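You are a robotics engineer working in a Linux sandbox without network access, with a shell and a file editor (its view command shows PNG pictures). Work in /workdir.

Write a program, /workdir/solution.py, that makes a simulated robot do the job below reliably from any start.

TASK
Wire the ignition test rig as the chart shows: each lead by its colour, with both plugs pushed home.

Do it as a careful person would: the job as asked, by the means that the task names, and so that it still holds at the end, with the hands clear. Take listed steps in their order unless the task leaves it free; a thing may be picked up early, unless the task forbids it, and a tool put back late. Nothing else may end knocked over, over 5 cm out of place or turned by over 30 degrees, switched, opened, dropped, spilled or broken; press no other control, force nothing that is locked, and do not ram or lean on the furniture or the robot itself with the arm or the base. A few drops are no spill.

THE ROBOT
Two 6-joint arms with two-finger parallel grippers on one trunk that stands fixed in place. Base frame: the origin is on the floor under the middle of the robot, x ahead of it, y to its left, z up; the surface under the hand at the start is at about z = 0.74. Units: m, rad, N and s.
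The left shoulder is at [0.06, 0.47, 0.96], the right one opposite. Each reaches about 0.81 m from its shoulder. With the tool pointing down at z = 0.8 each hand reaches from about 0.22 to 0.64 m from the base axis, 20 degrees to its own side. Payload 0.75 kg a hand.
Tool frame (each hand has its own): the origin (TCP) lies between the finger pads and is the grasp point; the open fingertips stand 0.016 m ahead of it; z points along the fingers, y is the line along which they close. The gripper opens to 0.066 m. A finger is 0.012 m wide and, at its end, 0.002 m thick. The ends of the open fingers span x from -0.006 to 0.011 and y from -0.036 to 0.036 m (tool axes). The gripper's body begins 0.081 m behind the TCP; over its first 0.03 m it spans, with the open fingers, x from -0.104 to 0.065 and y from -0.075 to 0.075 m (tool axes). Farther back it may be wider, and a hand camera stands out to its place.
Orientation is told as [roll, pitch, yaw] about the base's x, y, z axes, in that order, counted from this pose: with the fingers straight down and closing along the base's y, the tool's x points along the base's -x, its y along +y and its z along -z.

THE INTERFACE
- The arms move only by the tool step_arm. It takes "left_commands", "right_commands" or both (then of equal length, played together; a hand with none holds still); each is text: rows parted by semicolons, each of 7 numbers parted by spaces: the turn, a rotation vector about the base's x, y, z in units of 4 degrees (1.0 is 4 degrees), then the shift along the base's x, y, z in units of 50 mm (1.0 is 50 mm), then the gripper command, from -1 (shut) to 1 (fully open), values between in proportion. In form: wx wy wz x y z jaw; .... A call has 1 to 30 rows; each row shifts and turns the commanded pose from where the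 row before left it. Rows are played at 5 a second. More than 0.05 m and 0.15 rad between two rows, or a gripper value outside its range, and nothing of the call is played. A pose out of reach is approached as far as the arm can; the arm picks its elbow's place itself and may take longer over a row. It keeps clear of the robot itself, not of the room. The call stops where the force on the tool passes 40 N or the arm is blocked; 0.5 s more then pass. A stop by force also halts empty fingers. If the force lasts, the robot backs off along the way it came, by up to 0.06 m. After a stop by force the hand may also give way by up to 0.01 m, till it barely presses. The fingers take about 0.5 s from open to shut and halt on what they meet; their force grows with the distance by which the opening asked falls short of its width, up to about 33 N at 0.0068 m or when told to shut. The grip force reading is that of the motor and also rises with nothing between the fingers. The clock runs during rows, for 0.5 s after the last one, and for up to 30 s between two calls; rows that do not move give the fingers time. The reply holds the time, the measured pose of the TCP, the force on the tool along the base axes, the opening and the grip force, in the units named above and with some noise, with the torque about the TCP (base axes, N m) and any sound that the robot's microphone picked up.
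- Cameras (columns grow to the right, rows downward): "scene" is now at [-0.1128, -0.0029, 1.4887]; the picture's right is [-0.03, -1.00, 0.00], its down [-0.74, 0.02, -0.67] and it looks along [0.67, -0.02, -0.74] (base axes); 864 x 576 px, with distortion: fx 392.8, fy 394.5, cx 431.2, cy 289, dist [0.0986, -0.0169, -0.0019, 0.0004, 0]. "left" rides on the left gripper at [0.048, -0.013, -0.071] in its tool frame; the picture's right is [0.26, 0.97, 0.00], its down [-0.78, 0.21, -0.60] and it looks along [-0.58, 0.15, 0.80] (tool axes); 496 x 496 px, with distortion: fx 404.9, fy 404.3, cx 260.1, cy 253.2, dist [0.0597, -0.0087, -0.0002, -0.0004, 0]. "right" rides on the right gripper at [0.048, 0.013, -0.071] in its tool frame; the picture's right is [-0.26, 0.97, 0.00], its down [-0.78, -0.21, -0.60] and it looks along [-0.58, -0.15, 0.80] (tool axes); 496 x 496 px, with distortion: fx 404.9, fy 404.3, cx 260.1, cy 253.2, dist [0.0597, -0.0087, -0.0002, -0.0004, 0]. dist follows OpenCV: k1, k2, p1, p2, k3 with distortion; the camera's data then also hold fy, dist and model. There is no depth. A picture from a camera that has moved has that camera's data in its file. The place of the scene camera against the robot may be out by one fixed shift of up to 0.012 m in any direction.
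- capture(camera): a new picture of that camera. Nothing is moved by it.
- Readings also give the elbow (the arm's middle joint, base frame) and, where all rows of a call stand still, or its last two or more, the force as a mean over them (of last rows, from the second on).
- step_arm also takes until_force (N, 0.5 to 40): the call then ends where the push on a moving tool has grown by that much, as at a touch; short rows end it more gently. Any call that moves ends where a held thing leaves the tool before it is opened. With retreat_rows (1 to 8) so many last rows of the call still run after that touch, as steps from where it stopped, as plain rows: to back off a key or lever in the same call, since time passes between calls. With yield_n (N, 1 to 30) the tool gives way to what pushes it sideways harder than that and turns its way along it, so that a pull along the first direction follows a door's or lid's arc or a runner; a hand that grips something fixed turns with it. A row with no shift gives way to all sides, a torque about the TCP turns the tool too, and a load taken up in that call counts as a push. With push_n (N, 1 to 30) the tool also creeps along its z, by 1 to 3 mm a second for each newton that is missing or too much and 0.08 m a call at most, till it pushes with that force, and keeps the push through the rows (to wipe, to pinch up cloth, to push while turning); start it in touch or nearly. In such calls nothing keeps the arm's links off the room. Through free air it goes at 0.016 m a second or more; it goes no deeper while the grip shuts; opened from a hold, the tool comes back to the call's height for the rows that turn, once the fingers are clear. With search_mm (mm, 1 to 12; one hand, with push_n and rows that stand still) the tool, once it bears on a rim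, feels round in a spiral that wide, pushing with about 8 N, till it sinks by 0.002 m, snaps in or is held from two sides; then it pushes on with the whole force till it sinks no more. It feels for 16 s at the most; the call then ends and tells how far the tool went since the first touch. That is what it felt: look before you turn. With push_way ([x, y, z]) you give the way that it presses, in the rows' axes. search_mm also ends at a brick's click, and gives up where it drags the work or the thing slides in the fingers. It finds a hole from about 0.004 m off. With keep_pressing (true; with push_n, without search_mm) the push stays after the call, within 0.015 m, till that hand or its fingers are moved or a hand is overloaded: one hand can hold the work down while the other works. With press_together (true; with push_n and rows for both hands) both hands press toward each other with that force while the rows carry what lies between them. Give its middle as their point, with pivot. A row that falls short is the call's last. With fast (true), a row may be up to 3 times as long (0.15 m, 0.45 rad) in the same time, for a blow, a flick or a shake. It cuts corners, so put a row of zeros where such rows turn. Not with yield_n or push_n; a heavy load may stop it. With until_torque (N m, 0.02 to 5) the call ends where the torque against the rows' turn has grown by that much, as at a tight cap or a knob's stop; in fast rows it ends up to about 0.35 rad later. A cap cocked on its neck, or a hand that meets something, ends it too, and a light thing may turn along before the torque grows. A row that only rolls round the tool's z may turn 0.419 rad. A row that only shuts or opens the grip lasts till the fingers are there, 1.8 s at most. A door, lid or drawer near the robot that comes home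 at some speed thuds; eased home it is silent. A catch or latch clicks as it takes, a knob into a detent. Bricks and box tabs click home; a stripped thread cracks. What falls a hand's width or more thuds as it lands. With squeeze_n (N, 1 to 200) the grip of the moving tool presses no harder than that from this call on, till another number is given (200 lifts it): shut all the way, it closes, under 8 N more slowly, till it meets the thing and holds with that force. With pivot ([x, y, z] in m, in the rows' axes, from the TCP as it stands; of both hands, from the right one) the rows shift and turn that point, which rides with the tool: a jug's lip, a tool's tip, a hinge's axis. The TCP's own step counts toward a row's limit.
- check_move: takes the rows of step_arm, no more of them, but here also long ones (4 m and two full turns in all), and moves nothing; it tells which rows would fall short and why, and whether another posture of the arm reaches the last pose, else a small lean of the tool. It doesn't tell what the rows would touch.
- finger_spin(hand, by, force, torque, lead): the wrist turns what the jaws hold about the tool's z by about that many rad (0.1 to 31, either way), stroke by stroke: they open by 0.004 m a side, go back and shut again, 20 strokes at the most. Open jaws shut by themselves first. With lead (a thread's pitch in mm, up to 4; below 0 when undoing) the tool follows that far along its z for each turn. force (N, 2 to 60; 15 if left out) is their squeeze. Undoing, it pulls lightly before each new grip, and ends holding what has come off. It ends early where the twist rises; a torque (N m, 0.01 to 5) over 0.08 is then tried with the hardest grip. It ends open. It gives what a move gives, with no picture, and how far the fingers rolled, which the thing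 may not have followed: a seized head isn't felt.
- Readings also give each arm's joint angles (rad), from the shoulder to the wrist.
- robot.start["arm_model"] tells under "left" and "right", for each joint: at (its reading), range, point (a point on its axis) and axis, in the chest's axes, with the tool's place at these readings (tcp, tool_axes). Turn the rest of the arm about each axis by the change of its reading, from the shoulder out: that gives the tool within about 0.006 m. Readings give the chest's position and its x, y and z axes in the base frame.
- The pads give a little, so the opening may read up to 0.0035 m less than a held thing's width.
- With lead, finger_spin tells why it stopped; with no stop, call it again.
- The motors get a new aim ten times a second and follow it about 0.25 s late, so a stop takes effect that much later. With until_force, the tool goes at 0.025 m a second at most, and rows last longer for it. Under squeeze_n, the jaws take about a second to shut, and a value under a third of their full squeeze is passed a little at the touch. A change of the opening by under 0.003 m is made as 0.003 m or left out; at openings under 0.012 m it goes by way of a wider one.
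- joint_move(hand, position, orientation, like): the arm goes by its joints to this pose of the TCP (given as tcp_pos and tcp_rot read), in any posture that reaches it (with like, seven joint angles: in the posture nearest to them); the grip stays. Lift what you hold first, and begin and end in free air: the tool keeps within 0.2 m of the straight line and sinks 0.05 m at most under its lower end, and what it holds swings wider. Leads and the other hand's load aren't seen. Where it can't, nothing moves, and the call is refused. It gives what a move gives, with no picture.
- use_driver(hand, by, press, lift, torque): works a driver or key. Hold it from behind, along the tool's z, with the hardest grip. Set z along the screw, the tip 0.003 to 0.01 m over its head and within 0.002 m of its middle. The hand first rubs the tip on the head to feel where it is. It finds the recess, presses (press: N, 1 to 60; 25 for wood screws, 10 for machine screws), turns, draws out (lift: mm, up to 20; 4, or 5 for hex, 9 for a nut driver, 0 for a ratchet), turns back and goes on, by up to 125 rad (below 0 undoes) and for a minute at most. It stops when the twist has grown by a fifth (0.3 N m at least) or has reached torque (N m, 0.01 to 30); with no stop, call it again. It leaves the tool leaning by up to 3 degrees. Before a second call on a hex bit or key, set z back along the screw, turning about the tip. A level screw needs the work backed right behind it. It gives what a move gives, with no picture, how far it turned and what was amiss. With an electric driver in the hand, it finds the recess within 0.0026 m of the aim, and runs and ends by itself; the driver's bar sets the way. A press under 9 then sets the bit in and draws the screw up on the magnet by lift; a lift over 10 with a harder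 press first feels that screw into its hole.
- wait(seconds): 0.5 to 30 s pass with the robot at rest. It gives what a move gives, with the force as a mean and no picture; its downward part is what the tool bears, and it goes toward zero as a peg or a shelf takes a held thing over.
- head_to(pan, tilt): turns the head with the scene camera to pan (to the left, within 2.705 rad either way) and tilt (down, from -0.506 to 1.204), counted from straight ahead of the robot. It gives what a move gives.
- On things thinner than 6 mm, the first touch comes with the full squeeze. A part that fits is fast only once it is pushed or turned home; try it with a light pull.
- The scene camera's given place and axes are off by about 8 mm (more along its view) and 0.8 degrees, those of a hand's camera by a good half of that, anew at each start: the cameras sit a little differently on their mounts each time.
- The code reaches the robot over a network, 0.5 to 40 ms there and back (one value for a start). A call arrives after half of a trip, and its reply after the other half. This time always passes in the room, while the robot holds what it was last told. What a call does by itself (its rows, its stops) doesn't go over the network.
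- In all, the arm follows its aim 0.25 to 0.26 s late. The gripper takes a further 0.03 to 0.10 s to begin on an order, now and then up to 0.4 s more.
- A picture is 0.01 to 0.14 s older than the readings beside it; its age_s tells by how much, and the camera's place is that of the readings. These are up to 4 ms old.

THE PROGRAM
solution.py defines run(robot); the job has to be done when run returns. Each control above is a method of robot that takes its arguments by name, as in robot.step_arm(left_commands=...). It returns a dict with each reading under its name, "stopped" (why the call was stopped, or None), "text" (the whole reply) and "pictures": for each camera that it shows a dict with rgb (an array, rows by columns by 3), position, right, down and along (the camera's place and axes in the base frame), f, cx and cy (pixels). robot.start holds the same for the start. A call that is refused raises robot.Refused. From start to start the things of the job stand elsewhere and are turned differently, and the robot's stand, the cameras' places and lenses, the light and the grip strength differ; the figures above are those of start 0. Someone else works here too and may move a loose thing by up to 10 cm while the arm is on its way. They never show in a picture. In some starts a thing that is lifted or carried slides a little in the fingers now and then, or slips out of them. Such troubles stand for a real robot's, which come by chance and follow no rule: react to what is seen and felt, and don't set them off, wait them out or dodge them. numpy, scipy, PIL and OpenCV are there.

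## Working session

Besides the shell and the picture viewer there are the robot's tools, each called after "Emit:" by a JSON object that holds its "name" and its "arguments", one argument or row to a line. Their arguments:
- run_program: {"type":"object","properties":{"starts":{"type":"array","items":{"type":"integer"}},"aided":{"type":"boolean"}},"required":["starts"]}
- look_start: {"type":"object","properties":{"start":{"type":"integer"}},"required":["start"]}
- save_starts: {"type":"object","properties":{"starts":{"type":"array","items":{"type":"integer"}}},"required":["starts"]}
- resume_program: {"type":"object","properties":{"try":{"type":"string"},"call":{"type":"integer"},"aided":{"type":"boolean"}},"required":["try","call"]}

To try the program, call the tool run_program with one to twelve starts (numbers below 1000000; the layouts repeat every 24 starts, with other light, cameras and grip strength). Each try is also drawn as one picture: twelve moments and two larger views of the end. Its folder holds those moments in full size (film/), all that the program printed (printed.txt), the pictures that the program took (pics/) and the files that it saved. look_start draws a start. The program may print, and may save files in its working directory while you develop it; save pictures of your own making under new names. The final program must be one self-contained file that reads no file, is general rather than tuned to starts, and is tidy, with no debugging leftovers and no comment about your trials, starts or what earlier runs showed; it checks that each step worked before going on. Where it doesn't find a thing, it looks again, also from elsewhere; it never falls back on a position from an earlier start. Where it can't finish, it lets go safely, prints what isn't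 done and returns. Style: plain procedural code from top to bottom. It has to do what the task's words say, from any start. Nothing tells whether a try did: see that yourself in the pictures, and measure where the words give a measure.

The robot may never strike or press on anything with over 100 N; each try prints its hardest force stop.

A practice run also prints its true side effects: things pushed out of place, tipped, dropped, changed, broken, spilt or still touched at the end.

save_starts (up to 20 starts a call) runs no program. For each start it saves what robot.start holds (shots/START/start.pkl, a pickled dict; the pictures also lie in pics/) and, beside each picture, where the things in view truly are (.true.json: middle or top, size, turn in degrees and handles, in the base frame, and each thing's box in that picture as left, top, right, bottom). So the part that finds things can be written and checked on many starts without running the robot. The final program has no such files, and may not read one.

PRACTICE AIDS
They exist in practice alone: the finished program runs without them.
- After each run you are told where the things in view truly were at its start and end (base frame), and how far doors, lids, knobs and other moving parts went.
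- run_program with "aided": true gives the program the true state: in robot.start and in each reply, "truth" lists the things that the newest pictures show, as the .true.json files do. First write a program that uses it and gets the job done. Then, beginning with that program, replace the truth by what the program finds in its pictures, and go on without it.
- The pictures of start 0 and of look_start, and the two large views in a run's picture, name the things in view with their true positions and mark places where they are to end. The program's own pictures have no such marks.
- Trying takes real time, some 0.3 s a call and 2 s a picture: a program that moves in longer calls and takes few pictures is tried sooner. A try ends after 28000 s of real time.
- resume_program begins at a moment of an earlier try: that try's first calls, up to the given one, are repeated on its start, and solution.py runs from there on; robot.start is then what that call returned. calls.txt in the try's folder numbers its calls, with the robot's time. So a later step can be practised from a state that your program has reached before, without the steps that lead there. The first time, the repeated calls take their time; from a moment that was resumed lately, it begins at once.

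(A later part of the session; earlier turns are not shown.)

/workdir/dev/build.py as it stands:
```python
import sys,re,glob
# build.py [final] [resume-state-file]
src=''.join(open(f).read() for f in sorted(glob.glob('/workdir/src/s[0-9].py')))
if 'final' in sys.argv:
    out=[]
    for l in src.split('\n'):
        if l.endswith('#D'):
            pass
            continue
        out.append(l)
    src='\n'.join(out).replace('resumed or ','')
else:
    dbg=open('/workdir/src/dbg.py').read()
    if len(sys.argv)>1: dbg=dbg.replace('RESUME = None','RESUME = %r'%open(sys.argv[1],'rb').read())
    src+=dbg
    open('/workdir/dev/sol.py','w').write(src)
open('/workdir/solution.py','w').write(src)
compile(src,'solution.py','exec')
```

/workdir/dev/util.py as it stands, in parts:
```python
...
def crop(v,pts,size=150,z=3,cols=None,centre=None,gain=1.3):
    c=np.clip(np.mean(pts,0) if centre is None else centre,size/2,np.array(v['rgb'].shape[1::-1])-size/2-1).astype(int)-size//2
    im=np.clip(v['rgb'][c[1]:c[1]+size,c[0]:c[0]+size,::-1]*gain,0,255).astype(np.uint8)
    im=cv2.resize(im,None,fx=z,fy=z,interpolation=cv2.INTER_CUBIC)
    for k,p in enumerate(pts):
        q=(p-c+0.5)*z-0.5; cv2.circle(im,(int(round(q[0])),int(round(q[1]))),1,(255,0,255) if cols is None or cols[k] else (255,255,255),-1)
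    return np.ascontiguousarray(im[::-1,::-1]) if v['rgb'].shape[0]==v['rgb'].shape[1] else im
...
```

View /workdir/runs/043_start1026/film.png

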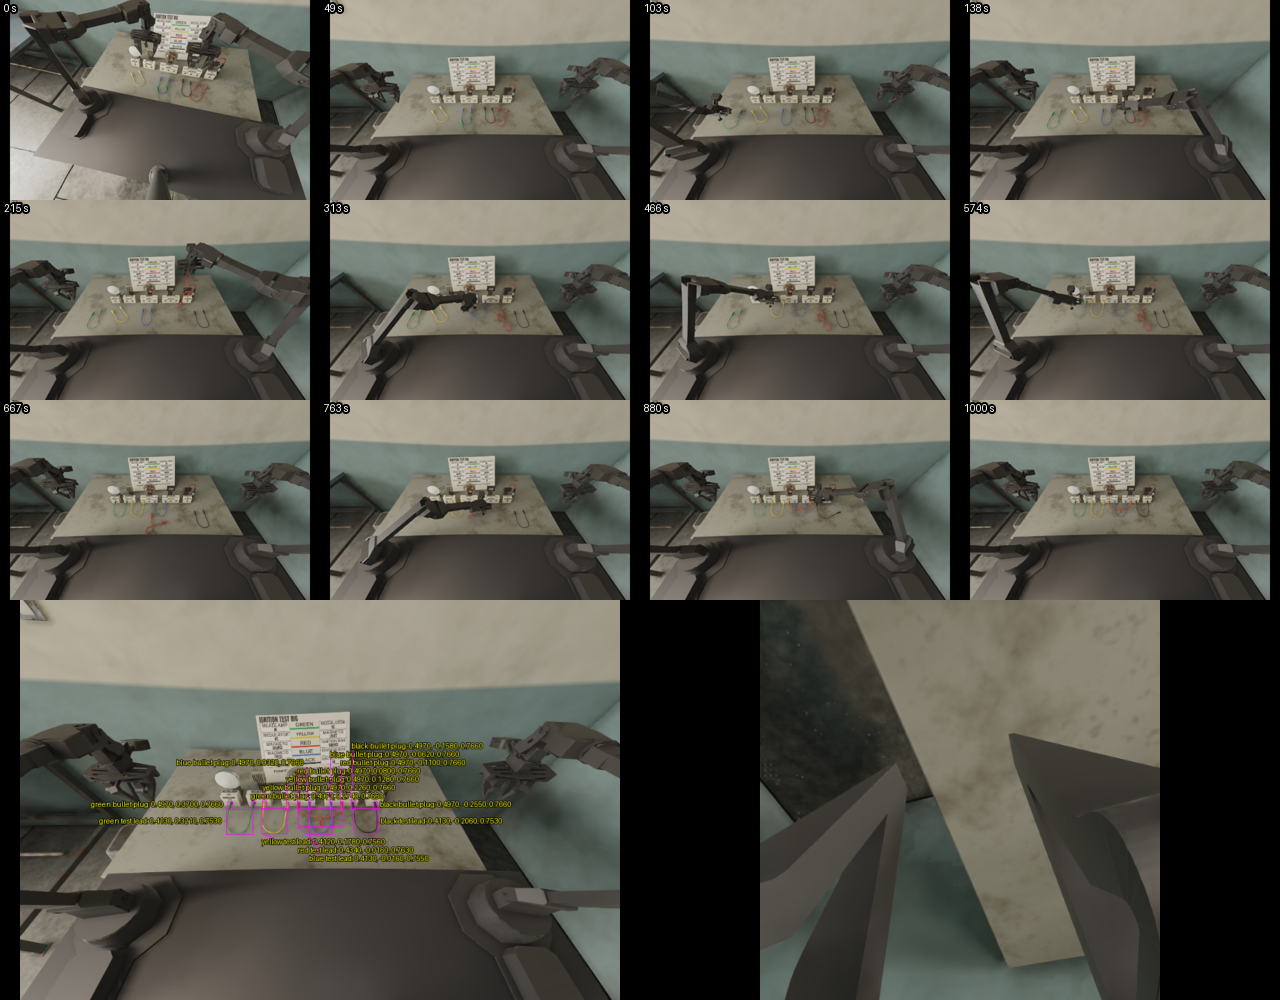

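View /workdir/runs/043_start1029/film.png

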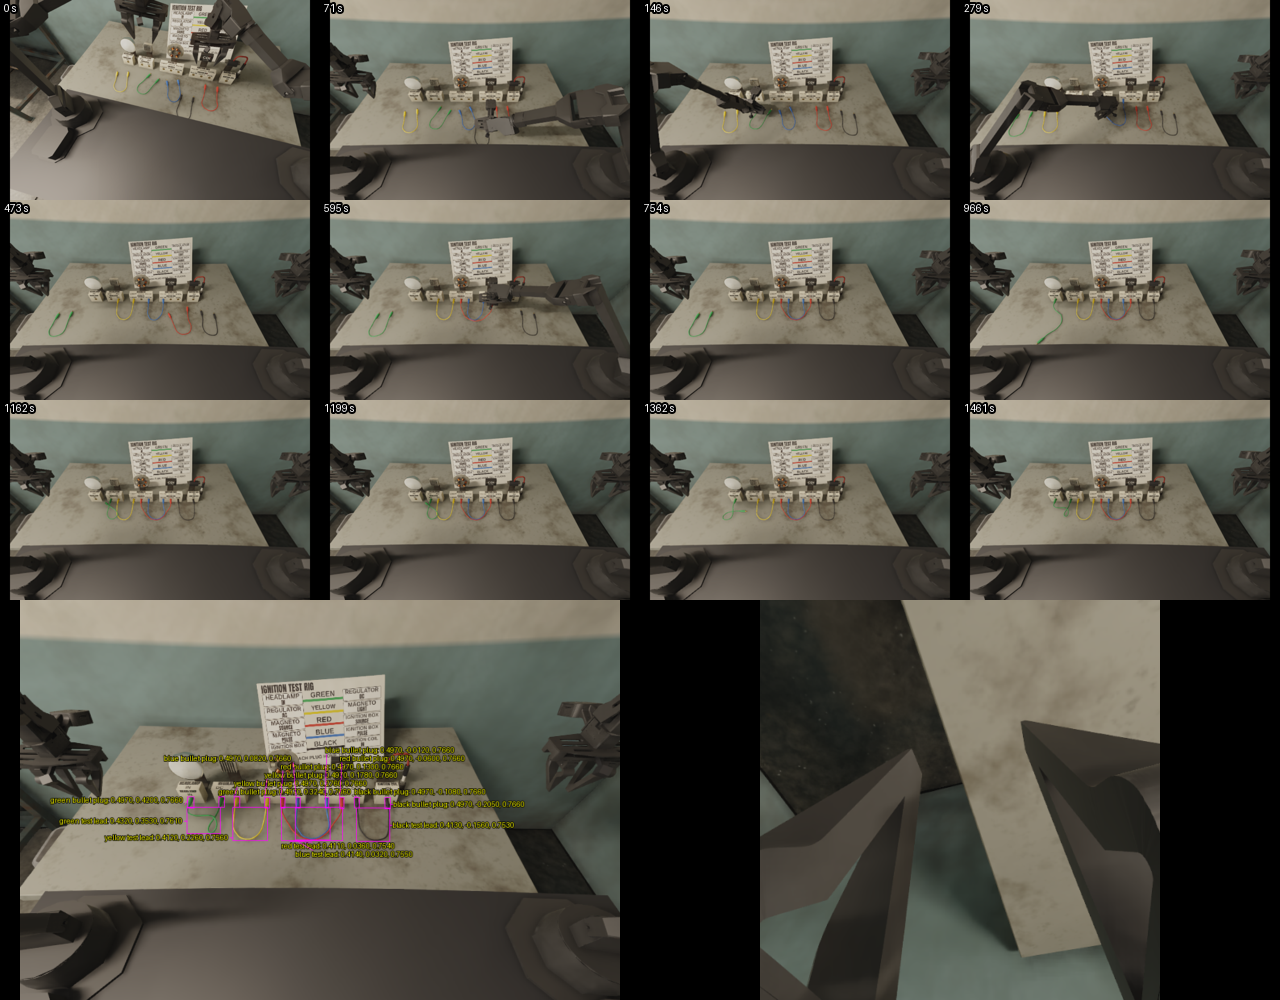

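```bash
cd /workdir && head -5 runs/042_start1018/calls.txt | cut -c1-250; grep -n -i -E "stop|force" runs/042_start1018/calls.txt | cut -c1-300 | head; echo; for r in runs/04[23]_start10*; do echo $r $(grep -c -i snap $r/calls.txt) snaps, $(grep -c -i thud $r/calls.txt) thuds, $(grep -c -i -E "slid|slip|left the|leaves" $r/calls.txt) slips, $(grep -c wait $r/calls.txt) waits; done
```

```text
1 1.2 s head_to
2 4.1 s step_arm
3 7.3 s step_arm
4 7.3 s capture
5 8.4 s step_arm

runs/042_start1008 0 snaps, 0 thuds, 0 slips, 2 waits
runs/042_start1009 0 snaps, 0 thuds, 0 slips, 2 waits
runs/042_start1010 0 snaps, 0 thuds, 0 slips, 2 waits
runs/042_start1011 0 snaps, 0 thuds, 0 slips, 4 waits
runs/042_start1012 0 snaps, 0 thuds, 0 slips, 3 waits
runs/042_start1013 0 snaps, 0 thuds, 0 slips, 2 waits
runs/042_start1014 0 snaps, 0 thuds, 0 slips, 2 waits
runs/042_start1015 0 snaps, 0 thuds, 0 slips, 4 waits
runs/042_start1016 0 snaps, 0 thuds, 0 slips, 4 waits
runs/042_start1017 0 snaps, 0 thuds, 0 slips, 2 waits
runs/042_start1018 0 snaps, 0 thuds, 0 slips, 2 waits
runs/042_start1019 0 snaps, 0 thuds, 0 slips, 2 waits
runs/043_start1020 0 snaps, 0 thuds, 0 slips, 2 waits
runs/043_start1021 0 snaps, 0 thuds, 0 slips, 2 waits
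runs/043_start1022 0 snaps, 0 thuds, 0 slips, 2 waits
runs/043_start1023 0 snaps, 0 thuds, 0 slips, 2 waits
runs/043_start1024 0 snaps, 0 thuds, 0 slips, 2 waits
runs/043_start1025 0 snaps, 0 thuds, 0 slips, 2 waits
runs/043_start1026 0 snaps, 0 thuds, 0 slips, 3 waits
runs/043_start1027 0 snaps, 0 thuds, 0 slips, 2 waits
runs/043_start1028 0 snaps, 0 thuds, 0 slips, 2 waits
runs/043_start1029 0 snaps, 0 thuds, 0 slips, 5 waits
runs/043_start1030 0 snaps, 0 thuds, 0 slips, 2 waits
runs/043_start1031 0 snaps, 0 thuds, 0 slips, 3 waits
```

```bash
cd /workdir && cat dev/res.sh && cat src/dbg.py | head -80 && python3 dev/build.py && md5sum solution.py
```

```text
#!/bin/bash
# res.sh run-prefix : short account of each try
for d in /workdir/runs/$1*; do echo "== $(basename $d)"; grep -E "JOB|SETBACK|STOP|pushed|INSPECT|gap |no grasp|plug merit|shut|touched \[" $d/log.txt | python3 -c "
import sys,re
out=[];insp=[]
for l in sys.stdin:
    n=l.split(']')[0][1:]; w=l.split()
    if 'JOB' in l: out.append('\n %s %s%s%s%s'%(n,w[2][:3],w[3],w[4][0],' relay' if 'relay' in l else ' hoist' if 'hoist' in l else ''))
    elif 'INSPECT' in l: out.append(('\n %s I'%n if not out[-1].startswith((' g','\n %s I'%n)) and ' I' not in ''.join(out[-3:]) else ' I')+w[2])
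    elif ' gap ' in l: out.append(' g%s'%w[2] if float(w[2])>0.5 else '')
    elif 'merit' in l: out.append(' m%s'%w[3] if float(w[3])<0.85 else '')
    elif 'shut' in l: out.append(' w%s'%w[2] if not 0.0095<float(w[2])<0.011 else '')
    elif 'touched' in l: out.append(' T')
    elif 'pushed' in l: out.append(' %s/%s%s'%(w[2],w[4],'*' if w[6]=='True' else ''))
    elif 'STOP' in l: out.append(' STOP@%s'%n)
    elif 'SETBACK' in l: out.append(' FAIL')
    elif 'no grasp' in l: out.append(' nograsp')
print(''.join(out).replace('\n',' |'))
"; done


RESUME = None
LOG = []
def mm(v):
    return np.round(np.asarray(v) * 1000, 1).tolist()
BOT = {}
def say(*a, level=1):
    line = '[%d] ' % BOT['b']['calls'] + ' '.join(str(x) for x in a)
    with open('log.txt', 'a') as f: f.write(line + '\n')
def note_sounds(bot, hand):
    r = bot['reading']
    extra = [l for l in r['text'].split('\n') if l.strip() and not l.startswith(('left', 'right', 'chest', 'head', 'time', 'stops so far'))]
    if r['stopped']: say('STOP', hand, r['stopped'], mm(pose(bot, hand)[0]), r[hand + '_force'])
    elif extra: say('   text', extra)
def restore(bot):
    BOT['b'] = bot; bot['calls'] = 0
    if RESUME:
        bot.update(pickle.load(open(RESUME, 'rb')) if isinstance(RESUME, str) else pickle.loads(RESUME))
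        bot['pushes'] = {}
        return True
def summary(bot):
    print('failed', len(bot['failed']), 'calls', bot['calls'])
def checkpoint(bot):
    pickle.dump({k: v for k, v in bot.items() if k not in ('robot', 'reading', 'table')}, open('state%04d.pkl' % bot['calls'], 'wb'))
def sketch(bot, view, state, tag, extra=None):
    pickle.dump((dict(view, rgb=view['rgb'].astype(np.uint8), clear=view['clear'].astype(np.uint8), extra=extra), state), open('v%04d_%s_%d.pkl' % (bot['calls'], tag, len(os.listdir('.'))), 'wb'))
def sketch_table(bot, view, maps):
    pickle.dump((dict(view, rgb=view['rgb'].astype(np.uint8), clear=None), bot['table']['plugs'], bot['rig'], set(bot['home']), bot['reading'].get('truth')), open('t%04d.pkl' % bot['calls'], 'wb'))
    if maps: cv2.imwrite('m%04d.png' % bot['calls'], (255 * np.clip(sum(maps[c][..., None] * np.array(k) for c, k in zip(CHART, ((1, .3, 0), (0, 0, 1), (0, 1, 1), (0, 1, 0), (1, 1, 1)))), 0, 1))[::-1, ::-1].astype(np.uint8))
def tell_truth(bot, hand, grip, number):
    if 'truth' not in bot['reading']: return
    r = bot['robot'].wait(seconds=0.5); bot['calls'] += 1
    middle = tool_point(bot, hand, held_point(grip, 0))
    things = [t for t in r.get('truth', []) if 'plug' in t['name']]
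    if things:
        t = min(things, key=lambda t: np.linalg.norm(t['centre'] - middle))
        axis = pose(bot, hand)[1] @ unit(held_point(grip, 1) - held_point(grip, 0))
        say('  truth', mm(t['centre']), '-believed', mm(t['centre'] - middle), 'yaw', t['yaw'] + 90, round(np.degrees(np.arctan2(axis[1], axis[0])), 1), 'tilt', t['tilt'], round(np.degrees(np.arcsin(axis[2])), 1), t.get('foot_top_z'))

def note_stiffness(bot, hand, sent, free, force, depth):
    pass
fe5fa8f2df790fd280263468343eade6  solution.py
```

Emit:
{"name": "run_program", "arguments": {
  "starts": [1029,1018,1012,1026,1031]
}}

```text
start 1029: the program ran to its end; ended at 868 s after 828 calls; force stops 0; side effects: none; picture: runs/044_start1029/film.png
truly, at the start (base frame, m): green test lead middle [0.356, 0.26, 0.743]; green bullet plug middle [0.449, 0.261, 0.746], turned -111.0 degrees; green bullet plug middle [0.424, 0.196, 0.746], turned -111.0 degrees; yellow test lead middle [0.334, 0.405, 0.743]; yellow bullet plug middle [0.409, 0.461, 0.746], turned -76.0 degrees; yellow bullet plug middle [0.427, 0.393, 0.746], turned -76.0 degrees; red test lead middle [0.357, -0.132, 0.743]; red bullet plug middle [0.452, -0.095, 0.746], turned -89.0 degrees; red bullet plug middle [0.454, -0.165, 0.746], turned -89.0 degrees; blue test lead middle [0.354, 0.074, 0.743]; blue bullet plug middle [0.424, 0.133, 0.746], turned -69.0 degrees; blue bullet plug middle [0.449, 0.068, 0.746], turned -69.0 degrees; black test lead middle [0.258, -0.003, 0.743]; black bullet plug middle [0.345, 0.03, 0.746], turned -91.0 degrees; black bullet plug middle [0.344, -0.039, 0.746], turned -91.0 degrees; wiring chart middle [0.76, -0.002, 0.873], turned -82.0 degrees
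truly, at the end (base frame, m): green test lead middle [0.413, 0.373, 0.753]; green bullet plug middle [0.497, 0.42, 0.766], turned -90.0 degrees; green bullet plug middle [0.497, 0.324, 0.766], turned -90.0 degrees; yellow test lead middle [0.412, 0.226, 0.756]; yellow bullet plug middle [0.497, 0.276, 0.766], turned -90.0 degrees; yellow bullet plug middle [0.497, 0.178, 0.766], turned -90.0 degrees; red test lead middle [0.411, 0.037, 0.753]; red bullet plug middle [0.497, 0.13, 0.766], turned -90.0 degrees; red bullet plug middle [0.497, -0.06, 0.766], turned -91.0 degrees; blue test lead middle [0.414, 0.032, 0.756]; blue bullet plug middle [0.497, 0.082, 0.766], turned -90.0 degrees; blue bullet plug middle [0.497, -0.012, 0.766], turned -90.0 degrees; black test lead middle [0.413, -0.155, 0.754]; black bullet plug middle [0.497, -0.108, 0.766], turned -90.0 degrees; black bullet plug middle [0.497, -0.205, 0.766], turned -91.0 degrees
All five leads are wired and every plug is home.
failed 0 calls 828

start 1018: the program ran to its end; ended at 809 s after 772 calls; force stops 0; side effects: none; picture: runs/044_start1018/film.png
truly, at the start (base frame, m): green test lead middle [0.333, 0.2, 0.743]; green bullet plug middle [0.426, 0.202, 0.746], turned -111.0 degrees; green bullet plug middle [0.401, 0.137, 0.746], turned -111.0 degrees; yellow test lead middle [0.263, 0.277, 0.743]; yellow bullet plug middle [0.345, 0.323, 0.746], turned -83.0 degrees; yellow bullet plug middle [0.353, 0.253, 0.746], turned -83.0 degrees; red test lead middle [0.328, -0.349, 0.743]; red bullet plug middle [0.406, -0.282, 0.746], turned -69.0 degrees; red bullet plug middle [0.431, -0.348, 0.746], turned -69.0 degrees; blue test lead middle [0.371, 0.006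, 0.743]; blue bullet plug middle [0.449, 0.057, 0.746], turned -79.0 degrees; blue bullet plug middle [0.462, -0.012, 0.746], turned -79.0 degrees; black test lead middle [0.339, -0.159, 0.743]; black bullet plug middle [0.423, -0.118, 0.746], turned -87.0 degrees; black bullet plug middle [0.427, -0.188, 0.746], turned -87.0 degrees
truly, at the end (base frame, m): green test lead middle [0.413, 0.272, 0.754]; green bullet plug middle [0.497, 0.32, 0.766], turned -90.0 degrees; green bullet plug middle [0.497, 0.224, 0.766], turned -90.0 degrees; yellow test lead middle [0.412, 0.126, 0.755]; yellow bullet plug middle [0.497, 0.176, 0.766], turned -89.0 degrees; yellow bullet plug middle [0.497, 0.078, 0.766], turned -90.0 degrees; red test lead middle [0.412, -0.064, 0.753]; red bullet plug middle [0.497, 0.03, 0.766], turned -90.0 degrees; red bullet plug middle [0.497, -0.16, 0.766], turned -91.0 degrees; blue test lead middle [0.412, -0.065, 0.757]; blue bullet plug middle [0.497, -0.018, 0.766], turned -90.0 degrees; blue bullet plug middle [0.497, -0.112, 0.766], turned -90.0 degrees; black test lead middle [0.413, -0.256, 0.753]; black bullet plug middle [0.497, -0.208, 0.766], turned -90.0 degrees; black bullet plug middle [0.497, -0.305, 0.766], turned -91.0 degrees
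All five leads are wired and every plug is home.
failed 0 calls 772

start 1012: the program ran to its end; ended at 985 s after 963 calls; force stops 0; side effects: none; picture: runs/044_start1012/film.png
truly, at the start (base frame, m): green test lead middle [0.292, 0.154, 0.743]; green bullet plug middle [0.378, 0.19, 0.746], turned -90.0 degrees; green bullet plug middle [0.378, 0.12, 0.746], turned -90.0 degrees; yellow test lead middle [0.378, 0.267, 0.743]; yellow bullet plug middle [0.446, 0.33, 0.746], turned -69.0 degrees; yellow bullet plug middle [0.471, 0.265, 0.746], turned -69.0 degrees; red test lead middle [0.339, -0.219, 0.743]; red bullet plug middle [0.442, -0.239, 0.746], turned -124.0 degrees; red bullet plug middle [0.402, -0.297, 0.746], turned -124.0 degrees; blue test lead middle [0.309, 0.033, 0.743]; blue bullet plug middle [0.402, 0.03, 0.746], turned -114.0 degrees; blue bullet plug middle [0.373, -0.034, 0.746], turned -114.0 degrees; black test lead middle [0.314, -0.108, 0.743]; black bullet plug middle [0.406, -0.125, 0.746], turned -123.0 degrees; black bullet plug middle [0.367, -0.184, 0.746], turned -123.0 degrees
truly, at the end (base frame, m): green test lead middle [0.413, 0.272, 0.753]; green bullet plug middle [0.497, 0.32, 0.766], turned -91.0 degrees; green bullet plug middle [0.497, 0.224, 0.766], turned -90.0 degrees; yellow test lead middle [0.413, 0.128, 0.753]; yellow bullet plug middle [0.497, 0.176, 0.766], turned -90.0 degrees; yellow bullet plug middle [0.497, 0.078, 0.766], turned -90.0 degrees; red test lead middle [0.412, -0.066, 0.756]; red bullet plug middle [0.497, 0.03, 0.766], turned -90.0 degrees; red bullet plug middle [0.497, -0.16, 0.766], turned -90.0 degrees; blue test lead middle [0.412,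 -0.064, 0.754]; blue bullet plug middle [0.497, -0.018, 0.766], turned -90.0 degrees; blue bullet plug middle [0.497, -0.112, 0.766], turned -90.0 degrees; black test lead middle [0.413, -0.255, 0.754]; black bullet plug middle [0.497, -0.208, 0.766], turned -90.0 degrees; black bullet plug middle [0.497, -0.305, 0.766], turned -90.0 degrees
All five leads are wired and every plug is home.
failed 0 calls 963

start 1026: the program ran to its end; ended at 882 s after 860 calls; force stops 0; side effects: none; picture: runs/044_start1026/film.png
truly, at the start (base frame, m): green test lead middle [0.259, 0.064, 0.743]; green bullet plug middle [0.322, 0.133, 0.746], turned -65.0 degrees; green bullet plug middle [0.352, 0.069, 0.746], turned -65.0 degrees; yellow test lead middle [0.367, 0.295, 0.743]; yellow bullet plug middle [0.415, 0.375, 0.746], turned -53.0 degrees; yellow bullet plug middle [0.456, 0.319, 0.746], turned -53.0 degrees; red test lead middle [0.336, -0.171, 0.744]; red bullet plug middle [0.43, -0.17, 0.746], turned -114.0 degrees; red bullet plug middle [0.421, -0.241, 0.746], turned -113.0 degrees; blue test lead middle [0.344, 0.091, 0.743]; blue bullet plug middle [0.429, 0.13, 0.746], turned -88.0 degrees; blue bullet plug middle [0.432, 0.06, 0.746], turned -87.0 degrees; black test lead middle [0.358, -0.093, 0.744]; black bullet plug middle [0.448, -0.055, 0.746], turned -84.0 degrees; black bullet plug middle [0.44, -0.117, 0.746], turned -83.0 degrees
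truly, at the end (base frame, m): green test lead middle [0.413, 0.322, 0.754]; green bullet plug middle [0.497, 0.37, 0.766], turned -90.0 degrees; green bullet plug middle [0.497, 0.274, 0.766], turned -90.0 degrees; yellow test lead middle [0.412, 0.178, 0.755]; yellow bullet plug middle [0.497, 0.226, 0.766], turned -90.0 degrees; yellow bullet plug middle [0.497, 0.128, 0.766], turned -90.0 degrees; red test lead middle [0.412, -0.014, 0.753]; red bullet plug middle [0.497, 0.08, 0.766], turned -89.0 degrees; red bullet plug middle [0.497, -0.11, 0.766], turned -90.0 degrees; blue test lead middle [0.412, -0.015, 0.758]; blue bullet plug middle [0.497, 0.032, 0.766], turned -90.0 degrees; blue bullet plug middle [0.497, -0.062, 0.766], turned -90.0 degrees; black test lead middle [0.413, -0.207, 0.754]; black bullet plug middle [0.497, -0.158, 0.766], turned -90.0 degrees; black bullet plug middle [0.497, -0.255, 0.766], turned -90.0 degrees
All five leads are wired and every plug is home.
failed 0 calls 860

start 1031: the program ran to its end; ended at 848 s after 809 calls; force stops 0; side effects: none; picture: runs/044_start1031/film.png
truly, at the start (base frame, m): green test lead middle [0.32, 0.115, 0.743]; green bullet plug middle [0.408, 0.146, 0.746], turned -93.0 degrees; green bullet plug middle [0.404, 0.076, 0.746], turned -93.0 degrees; yellow test lead middle [0.305, 0.318, 0.743]; yellow bullet plug middle [0.391, 0.355, 0.746], turned -89.0 degrees; yellow bullet plug middle [0.392, 0.285, 0.746], turned -89.0 degrees; red test lead middle [0.257, -0.21, 0.743]; red bullet plug middle [0.357, -0.235, 0.746], turned -124.0 degrees; red bullet plug middle [0.318, -0.293, 0.746], turned -124.0 degrees; blue test lead middle [0.314, -0.021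, 0.743]; blue bullet plug middle [0.401, 0.012, 0.746], turned -91.0 degrees; blue bullet plug middle [0.399, -0.058, 0.746], turned -91.0 degrees; black test lead middle [0.33, -0.179, 0.743]; black bullet plug middle [0.394, -0.143, 0.746], turned -63.0 degrees; black bullet plug middle [0.426, -0.205, 0.746], turned -63.0 degrees; wiring chart middle [0.761, 0.119, 0.873], turned -84.0 degrees
truly, at the end (base frame, m): green test lead middle [0.413, 0.271, 0.754]; green bullet plug middle [0.497, 0.32, 0.766], turned -90.0 degrees; green bullet plug middle [0.497, 0.224, 0.766], turned -90.0 degrees; yellow test lead middle [0.412, 0.127, 0.757]; yellow bullet plug middle [0.497, 0.176, 0.766], turned -90.0 degrees; yellow bullet plug middle [0.497, 0.078, 0.766], turned -90.0 degrees; red test lead middle [0.411, -0.065, 0.756]; red bullet plug middle [0.497, 0.03, 0.766], turned -89.0 degrees; red bullet plug middle [0.497, -0.16, 0.766], turned -91.0 degrees; blue test lead middle [0.414, -0.07, 0.755]; blue bullet plug middle [0.497, -0.018, 0.766], turned -90.0 degrees; blue bullet plug middle [0.497, -0.112, 0.766], turned -90.0 degrees; black test lead middle [0.421, -0.231, 0.76]; black bullet plug middle [0.497, -0.208, 0.766], turned -90.0 degrees; black bullet plug middle [0.497, -0.305, 0.766], turned -90.0 degrees
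All five leads are wired and every plug is home.
failed 1 calls 809
```

```bash
cd /workdir && python3 dev/build.py final && md5sum solution.py dev/final_a.py runs/043_start1029/solution.py runs/042_start1012/solution.py; dev/res.sh 044 | fold -w 220; ls runs/043_start1029/pics | grep png | awk -F_ '{printf "%s%s ", $1, substr($2,1,1)}' | fold -w 220; echo; grep -n capture runs/043_start1029/calls.txt | awk '{print $1,$2}' | tail -80 | tr '\n' ';' | fold -w 220
```

```text
0de3d91550690b35d0d0039800916f0f  solution.py
0de3d91550690b35d0d0039800916f0f  dev/final_a.py
0de3d91550690b35d0d0039800916f0f  runs/043_start1029/solution.py
0de3d91550690b35d0d0039800916f0f  runs/042_start1012/solution.py
== 044_start1012
 | 37 gre0l hoist | 81 bla8r hoist | 125 yel2l hoist | 169 yel2l T 16/12.3* | 228 yel3l T 20/12.3* | 292 blu6r T 20/13.2* | 352 blu5r T 18/12.3* | 410 red4r T STOP@463 18/10.7 STOP@472 18/11.2 | 478 red7r T 20/12.3* | 54
0 bla8r T 8/0.2 T 22/12.8* | 629 bla9r T 8/0.8 T 18/12.0* | 712 gre1l T 8/0.1 T 8/-0.0 T 16/12.3* | 823 gre0l T 18/11.5* | 879 I0 I1 I2 I3 I4 g1.8 10/10.7* | 913 I5 I6 I7 I8 I9 I0 g0.6 I1 I2 I3 I4 I5 I6 I7 I8 I9
== 044_start1018
 | 37 gre0l hoist | 84 bla8r hoist | 126 blu6r T 18/12.1* | 187 blu5r T 18/12.5* | 251 yel3l T 16/12.0* | 315 yel2l T 20/12.1* | 382 gre1l T 16/11.9* | 443 gre0l T 16/11.6* | 502 red4r T 14/12.3* | 562 red7r T 20/12.3* |
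 624 bla8r T 20/12.1* | 683 bla9r T 18/12.2* | 739 I0 I1 I2 I3 I4 I5 I6 I7 I8 I9
== 044_start1026
 | 37 bla8r hoist | 81 gre0l hoist | 126 red7r hoist | 171 blu6r T 20/13.8* | 233 blu5l T 18/12.8* | 300 yel3l T 16/12.1* | 359 yel2l T 20/12.0* | 428 gre1l T 8/-0.2 T 16/12.3* | 521 gre0l T 20/12.4* | 582 red4r T 16/12.
3* | 640 red7r T 14/12.1* | 701 bla8r T 16/12.0* | 760 bla9r T 20/12.4* | 825 I0 I1 I2 I3 I4 I5 I6 I7 I8 I9
== 044_start1029
 | 36 bla9r hoist | 82 gre0l hoist | 129 blu6r T 14/12.1* | 188 blu5l T 20/12.5* | 259 yel3l T 16/12.4* | 320 yel2l T 18/12.2* | 382 red4r relay | 425 red4l T 18/12.2* | 493 red7r T 16/12.2* | 557 bla8r T 18/12.0* | 619 
bla9r T 20/12.8* | 675 gre1l T 18/12.2* | 735 gre0l T 20/11.7* | 794 I0 I1 I2 I3 I4 I5 I6 I7 I8 I9
== 044_start1031
 | 37 gre0l hoist | 85 bla8r hoist | 124 blu6r T 20/12.9* | 186 blu5r T 20/12.4* | 250 yel3l T 20/12.4* | 315 yel2l m0.48 FAIL | 324 yel2l T 20/12.1* | 389 red4r T STOP@443 18/12.0* | 449 red7r T 8/1.0 T 20/11.9* | 536 b
la8r T 20/12.4* | 593 bla9r T 20/12.4* | 651 gre1l T 20/12.1* | 715 gre0l T 20/12.1* | 777 I0 I1 I2 I3 I4 I5 I6 I7 I8 I9
000l 000r 000s 005s 008l 011l 013l 016l 018l 021l 028r 030r 032r 035r 037r 039r 044s 050r 057r 1007s 100s 1010l 1012l 1014l 1018r 1020r 1022r 1028l 1033s 1036l 1041l 106l 1081s 1085l 1089l 1115l 112l 1139s 1143l 1147l 11
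50s 1155l 1159l 1162s 1165l 1167l 1169l 1173r 1175r 1177r 1183l 1188l 1191s 1195l 1200l 1238s 1242l 1246l 1276l 1302s 1306l 1311l 1340l 1365s 1369l 1372l 1374l 1376l 1378l 1380l 1389r 1391r 1393r 1396r 153s 157r 162r 192
r 216s 222l 229l 266l 292s 296l 301l 333l 360s 364l 368l 397l 423s 427r 432r 465s 471l 475l 490s 496l 502l 532l 557s 563r 569r 600r 632r 655s 659r 664r 690r 714s 718r 722r 746r 769s 773l 778l 808l 836l 865l 893l 921s 925
l 932l 961l 985s 997s 
462:462 518.9;491:491 542.6;515:515 564.0;521:521 575.4;527:527 580.6;557:557 605.3;588:588 628.7;611:611 649.9;615:615 657.2;620:620 661.4;646:646 682.7;669:669 703.0;673:673 710.9;677:677 714.8;701:701 734.7;723:723 75
4.1;727:727 765.4;732:732 770.0;761:761 796.0;789:789 818.2;817:817 839.8;845:845 860.8;872:872 906.9;876:876 914.3;883:883 920.0;912:912 944.0;935:935 966.3;947:947 981.3;957:957 995.4;960:960 997.9;962:962 999.7;964:96
4 1001.4;968:968 1007.2;970:970 1009.0;972:972 1010.5;978:978 1026.3;983:983 1038.5;986:986 1044.5;991:991 1048.7;1030:1030 1103.5;1034:1034 1114.5;1038:1038 1118.1;1064:1064 1141.0;1087:1087 1162.2;1091:1091 1169.6;1095
:1095 1173.7;1098:1098 1180.2;1103:1103 1188.3;1107:1107 1192.2;1110:1110 1198.6;1113:1113 1201.3;1115:1115 1203.1;1117:1117 1204.7;1121:1121 1210.2;1123:1123 1212.0;1125:1125 1213.6;1131:1131 1225.3;1136:1136 1229.7;113
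9:1139 1235.8;1143:1143 1241.5;1148:1148 1245.3;1186:1186 1291.8;1190:1190 1299.1;1194:1194 1303.0;1224:1224 1332.2;1249:1249 1361.5;1253:1253 1368.0;1258:1258 1371.7;1287:1287 1399.4;1312:1312 1423.1;1316:1316 1429.3;13
19:1319 1432.6;1321:1321 1434.0;1323:1323 1435.6;1325:1325 1437.0;1327:1327 1438.4;1336:1336 1451.1;1338:1338 1452.5;1340:1340 1454.1;1343:1343 1456.8;
```

```bash
cd /workdir && awk -F'[][]' '$2>=440 && $2<=478' runs/044_start1012/log.txt | cut -c1-260; echo ....; awk -F'[][]' '$2>=885 && $2<=915' runs/044_start1012/log.txt | cut -c1-260; echo ....; awk -F'[][]' '$2>=425 && $2<=449' runs/044_start1031/log.txt | cut -c1-260; echo; grep -h STOP runs/03[5-9]_*/log.txt runs/04*_*/log.txt | cut -c1-200
```

```text
[440]     creep [-3.9, 0.8, -1.1] pressed 3.4 force -11
[440]   touched [-3.9, 2.6, 7.3]
[445]   held share 0.90 [9.0, 0.2, -11.7] [0.012 0.059] expected [8.6, 0.0, -12.3] [ 0.    -0.006]
[445]   ring [([-0.0, -2.5, 0.9], 0.79)]
[449]     creep [-12.1, 0.6, 5.5] pressed 0.0 force -8
[450]     creep [-9.3, 0.9, 3.2] pressed 0.0 force -8
[451]     creep [-4.5, 0.8, 1.4] pressed 0.0 force -9
[452]     creep [-3.3, 1.0, 0.9] pressed 0.0 force -7
[453]     creep [-1.7, 0.4, 0.1] pressed 0.0 force -9
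[454]     creep [-1.1, 0.1, -0.5] pressed 0.0 force -8
[454]   at hole [-0.2, -0.4, -0.4] pressed 0.0 q [ 0.88  0.92  1.18 -0.09  0.46  1.03]
[455]     push 2 [1.2, -0.5, 0.3] [-10.3, -9.5, 2.6] [0.22, -0.01, 0.03] False
[456]     push 4 [1.7, -0.5, 0.3] [-11.8, -7.6, 0.9] [0.11, -0.08, 0.07] False
[457]     push 6 [2.7, -0.5, 0.6] [-9.2, -2.5, 0.9] [-0.14, 0.15, 0.09] False
[458]     push 8 [5.7, -1.1, 1.5] [-10.1, -3.0, 0.9] [-0.08, 0.28, 0.05] False
[459]     push 10 [6.5, -0.5, 1.8] [-20.1, -10.8, 4.2] [0.15, 0.05, 0.25] False
[460]     push 12 [7.1, -0.2, 1.4] [-23.2, -12.4, 4.4] [0.12, -0.1, 0.06] False
[461]     push 14 [7.6, -0.1, 1.4] [-24.1, -9.4, 3.2] [0.2, 0.07, 0.03] False
[462]     push 16 [8.0, 0.1, 1.5] [-26.6, -12.1, 4.2] [0.17, 0.16, 0.05] False
[463] STOP right stopped in row 10 (right hand): the arm was blocked; the commanded pose is now the measured one [493.2, 20.1, 778.7] [-6.0, -7.8, 0.2]
[463]     push 18 [10.7, -0.7, 1.8] [-6.0, -7.8, 0.2] [0.21, -0.14, -0.01] False
[463]   pushed 18 depth 10.7 snapped False torque [0.21, -0.14, -0.01]
[464]     push 2 [10.9, -0.6, 1.7] [1.3, 4.1, 1.5] [-0.19, 0.04, -0.1] False
[465]     push 4 [10.9, -0.4, 1.6] [-8.2, -3.9, 1.4] [-0.02, -0.09, -0.03] False
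[466]     push 6 [10.8, -0.4, 1.7] [-2.1, 4.1, -3.0] [0.08, 0.22, 0.04] False
[467]     push 8 [10.9, -0.4, 1.6] [-7.5, 0.4, -1.5] [0.16, 0.03, 0.07] False
[468]     push 10 [10.9, -0.3, 1.6] [-10.2, 0.6, -2.8] [0.2, 0.14, 0.07] False
[469]     push 12 [10.9, -0.4, 1.7] [-17.6, -7.5, -2.5] [0.21, 0.1, 0.12] False
[470]     push 14 [11.1, -0.3, 1.6] [-11.0, 5.2, -1.1] [-0.24, 0.18, -0.01] False
[471]     push 16 [11.2, -0.2, 1.6] [-18.9, -2.0, -0.3] [-0.05, 0.0, 0.1] False
[472] STOP right stopped in row 10 (right hand): the arm was blocked; the commanded pose is now the measured one [493.7, 19.9, 778.6] [-6.3, -7.8, -0.6]
[472]     push 18 [11.2, -0.7, 1.9] [-6.3, -7.8, -0.6] [0.19, -0.12, -0.07] False
[472]   pushed 18 depth 11.2 snapped False torque [0.19, -0.12, -0.07]
[474] 
[478]   option red 7 [410.5, -153.8, 746.0] yaw -1.05 score 0.84 base -1.51 job 0.00 right  False
[478] JOB red 7 right lean 0.45 roll -0.0 from [410.5, -153.8, 746.0] yaw -1.05 score 0.84 cost -1.5 
....
[885]   plug merit 1.26 [505.9, 221.3, 766.6] [-0.02  0.17]
[885]   gap 0.2 rim 0.80 nose 0.35
[885] INSPECT 2 yellow left
[887]   plug merit 1.35 [504.1, 173.2, 767.4] [-0.    0.02]
[887]   gap 0.0 rim 0.85 nose 0.43
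[887] INSPECT 3 yellow left
[889]   plug merit 1.35 [505.7, 74.2, 766.8] [-0.02  0.14]
[889]   gap 0.0 rim 0.88 nose 0.49
[889] INSPECT 4 red left
[891]   plug merit 1.37 [499.9, 25.5, 768.8] [ 0.01 -0.03]
[891]   gap 1.8 rim 0.80 nose 0.51
[895]   plug merit 1.26 [502.5, 28.1, 767.5] [ 0.01 -0.01]
[896]     creep [-3.1, -3.6, 20.8] pressed 0.0 force -3
[897]     creep [-1.1, -1.7, 17.1] pressed 0.0 force -3
[898]     creep [-1.6, -1.4, 13.0] pressed 0.0 force -4
[899]     creep [-0.8, -0.7, 8.2] pressed 0.0 force -2
[900]     creep [-1.2, -0.0, 4.1] pressed 0.0 force -4
[901]     creep [-1.1, 0.7, 0.9] pressed 0.0 force -4
[902]   shut 0.0105 seen [502.5, 28.1, 767.5] grasp [501.5, 29.0, 767.3]
[903]     push 2 [9.0, -0.1, 0.0] [-5.8, 4.1, 3.9] [0.21, 0.0, 0.06] False
[904]     push 4 [9.0, -0.4, -0.1] [-5.0, -0.7, 4.9] [0.15, 0.21, 0.21] False
[905]     push 6 [9.1, -0.5, -0.1] [-15.1, 10.6, 3.5] [-0.18, -0.14, -0.13] False
[906]    text ['heard: snap']
[906]     push 8 [9.2, -0.6, -0.1] [-7.4, -1.1, 1.8] [0.15, 0.28, 0.17] True
[907]     push 10 [10.7, -0.7, 0.2] [-14.2, 3.9, 1.1] [0.17, 0.28, 0.05] True
[907]   pushed 10 depth 10.7 snapped True torque [0.17, 0.28, 0.05]
[913] INSPECT 5 blue right
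....
[425]   held share 0.83 [2.2, 0.2, -12.5] [0.003 0.029] expected [1.8, 0.0, -12.4] [ 0.    -0.001]
[425]   ring [([-0.0, 0.6, 3.0], 0.56)]
[430]     creep [-13.3, 2.0, 6.4] pressed 0.0 force -9
[431]     creep [-10.3, 1.2, 2.7] pressed 0.0 force -10
[432]     creep [-4.9, 0.7, 1.1] pressed 1.7 force -10
[433]     creep [-4.4, 1.9, 0.5] pressed 0.0 force -10
[434]     creep [-2.0, 1.9, 0.4] pressed 0.0 force -10
[434]   at hole [-0.2, 0.9, 1.0] pressed 0.0 q [ 0.91  0.99  1.01 -0.25  0.68  1.1 ]
[435]     push 2 [2.1, 0.2, 0.5] [-11.4, -12.4, 2.6] [0.16, -0.16, 0.09] False
[436]     push 4 [2.9, 0.6, 0.4] [-14.5, -15.6, 2.0] [0.2, -0.1, 0.04] False
[437]     push 6 [3.8, 0.3, 0.4] [-9.3, -3.9, 0.8] [-0.12, 0.39, -0.04] False
[438]     push 8 [5.5, 0.5, 0.5] [-15.7, -11.5, 0.6] [0.24, 0.03, 0.16] False
[439]     push 10 [6.3, 0.7, 0.6] [-18.3, -12.4, 1.7] [0.17, -0.06, 0.2] False
[440]     push 12 [7.3, 0.9, 0.6] [-23.7, -14.2, 2.4] [0.32, 0.08, 0.07] False
[441]     push 14 [7.7, 1.0, 0.7] [-22.3, -9.7, 2.3] [-0.04, 0.28, 0.05] False
[442]     push 16 [8.3, 1.0, 0.6] [-22.1, -7.9, 1.9] [-0.23, 0.22, 0.08] False
[443] STOP right stopped in row 9 (right hand): the arm was blocked; the commanded pose is now the measured one [486.7, 31.3, 781.4] [-8.6, -12.1, -0.1]
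[443]     push 18 [12.0, 0.4, 0.9] [-8.6, -12.1, -0.1] [0.2, -0.18, 0.08] True
[443]   pushed 18 depth 12.0 snapped True torque [0.2, -0.18, 0.08]
[445] 
[449]   option red 7 [335.0, -171.9, 746.0] yaw -1.57 score 0.86 base -1.85 job 0.00 right  False
[449] JOB red 7 right lean 0.45 roll -0.0 from [335.0, -171.9, 746.0] yaw -1.57 score 0.86 cost -1.9 

[582] STOP right stopped in row 10 (right hand): the arm was blocked; the commanded pose is now the measured one [490.9, 27.9, 779.0] [-2.3, -2.6, 1.0]
[425] STOP right stopped in row 10 (right hand): the arm was blocked; the commanded pose is now the measured one [496.1, 31.5, 777.9] [-5.1, -7.8, -1.6]
[701] STOP right stopped in row 3 (right hand): the arm was blocked; the commanded pose is now the measured one [485.8, 83.8, 777.7] [-0.3, -0.6, -0.4]
[710] STOP right stopped in row 3 (right hand): the arm was blocked; the commanded pose is now the measured one [489.3, 83.1, 778.5] [-0.9, -5.0, 0.4]
[438] STOP right stopped in row 9 (right hand): the arm was blocked; the commanded pose is now the measured one [493.9, 27.8, 778.6] [-6.1, -8.1, 0.8]
[192] STOP left stopped in row 6 (left hand): the arm was blocked; the commanded pose is now the measured one [492.6, -3.7, 777.2] [-4.7, 4.2, -0.1]
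[194] STOP left stopped in row 5 (left hand): the arm was blocked; the commanded pose is now the measured one [484.1, -5.8, 777.1] [-2.1, 3.8, -0.1]
[764] STOP right stopped in row 1 (right hand): the force on the tool passed its limit at 40 N (the readings are from after the stop); the commanded pose is now the measured one [337.5, -342.9, 757.9]
[463] STOP right stopped in row 10 (right hand): the arm was blocked; the commanded pose is now the measured one [493.2, 20.1, 778.7] [-6.0, -7.8, 0.2]
[472] STOP right stopped in row 10 (right hand): the arm was blocked; the commanded pose is now the measured one [493.7, 19.9, 778.6] [-6.3, -7.8, -0.6]
[443] STOP right stopped in row 9 (right hand): the arm was blocked; the commanded pose is now the measured one [486.7, 31.3, 781.4] [-8.6, -12.1, -0.1]
```

```bash
cd /workdir && python3 - <<'E'
import glob,os,re
from PIL import Image, ImageDraw
def files(run):
    f=glob.glob(f'runs/{run}/pics/*.png'); return sorted(f,key=lambda p:int(os.path.basename(p).split('_')[0]))
f=[p for p in files('043_start1029') if 'scene' in p and int(os.path.basename(p).split('_')[0])>=740]
print([os.path.basename(p) for p in f])
W,H=400,260
im=Image.new('RGB',(W*4,H*((len(f)+3)//4)))
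for i,p in enumerate(f):
    c=Image.open(p).crop((150,240,350,370)).resize((W,H),Image.LANCZOS); ImageDraw.Draw(c).text((4,4),os.path.basename(p),fill='yellow'); im.paste(c,(W*(i%4),H*(i//4)))
im.save('dev/m1029.png')
print([os.path.basename(p) for p in files('042_start1012')][-40:])
E
```

```text
['769_scene.png', '921_scene.png', '985_scene.png', '997_scene.png', '1007_scene.png', '1033_scene.png', '1081_scene.png', '1139_scene.png', '1150_scene.png', '1162_scene.png', '1191_scene.png', '1238_scene.png', '1302_scene.png', '1365_scene.png']
['448_right.png', '474_scene.png', '478_right.png', '483_right.png', '508_right.png', '543_scene.png', '547_right.png', '552_right.png', '578_right.png', '603_scene.png', '607_right.png', '612_right.png', '635_right.png', '661_scene.png', '665_right.png', '669_right.png', '691_right.png', '721_right.png', '752_right.png', '780_scene.png', '784_left.png', '789_left.png', '818_left.png', '847_left.png', '871_scene.png', '875_left.png', '880_left.png', '906_left.png', '938_left.png', '960_scene.png', '964_left.png', '966_left.png', '968_left.png', '971_left.png', '973_left.png', '982_right.png', '984_right.png', '986_right.png', '989_right.png', '991_right.png']
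```

View /workdir/dev/m1029.png

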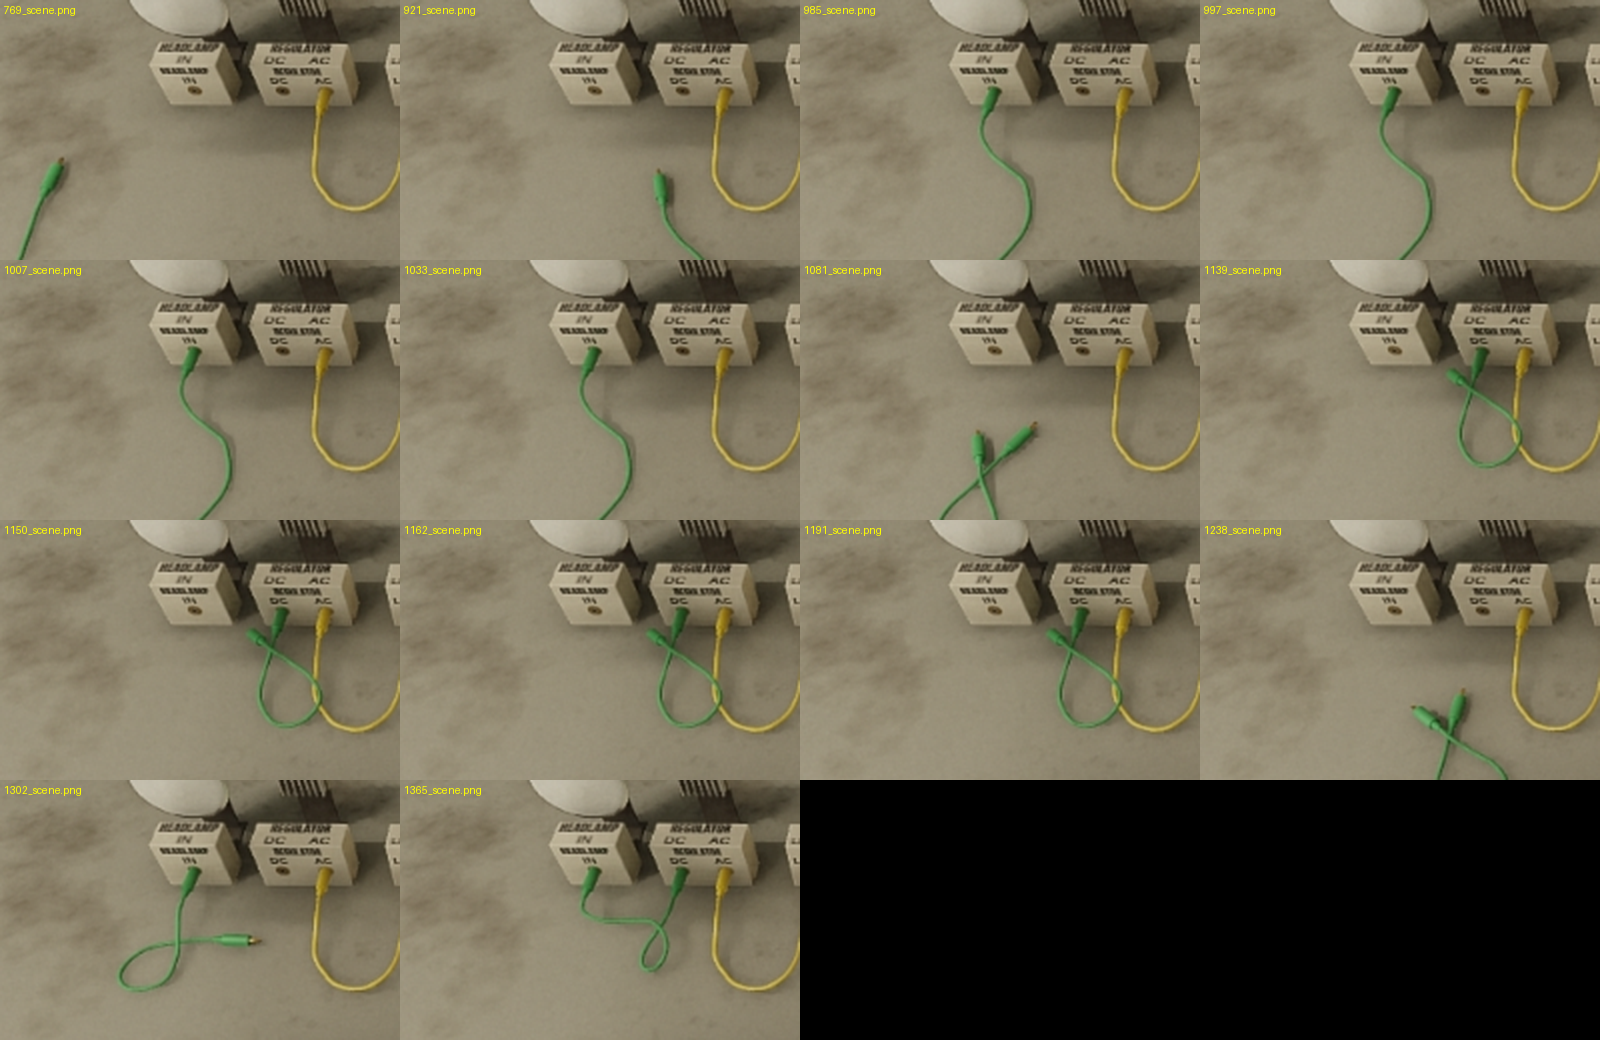

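```bash
cd /workdir && python3 - <<'E'
from PIL import Image, ImageDraw
ps=['runs/042_start1012/pics/971_left.png','runs/042_start1012/pics/973_left.png']
im=Image.new('RGB',(1400,700))
for i,p in enumerate(ps):
    c=Image.open(p).crop((130,60,410,340)).resize((700,700),Image.LANCZOS); ImageDraw.Draw(c).text((4,4),p,fill='yellow'); im.paste(c,(700*i,0))
im.save('dev/m1012.png')
E
```

```text
(no output)
```

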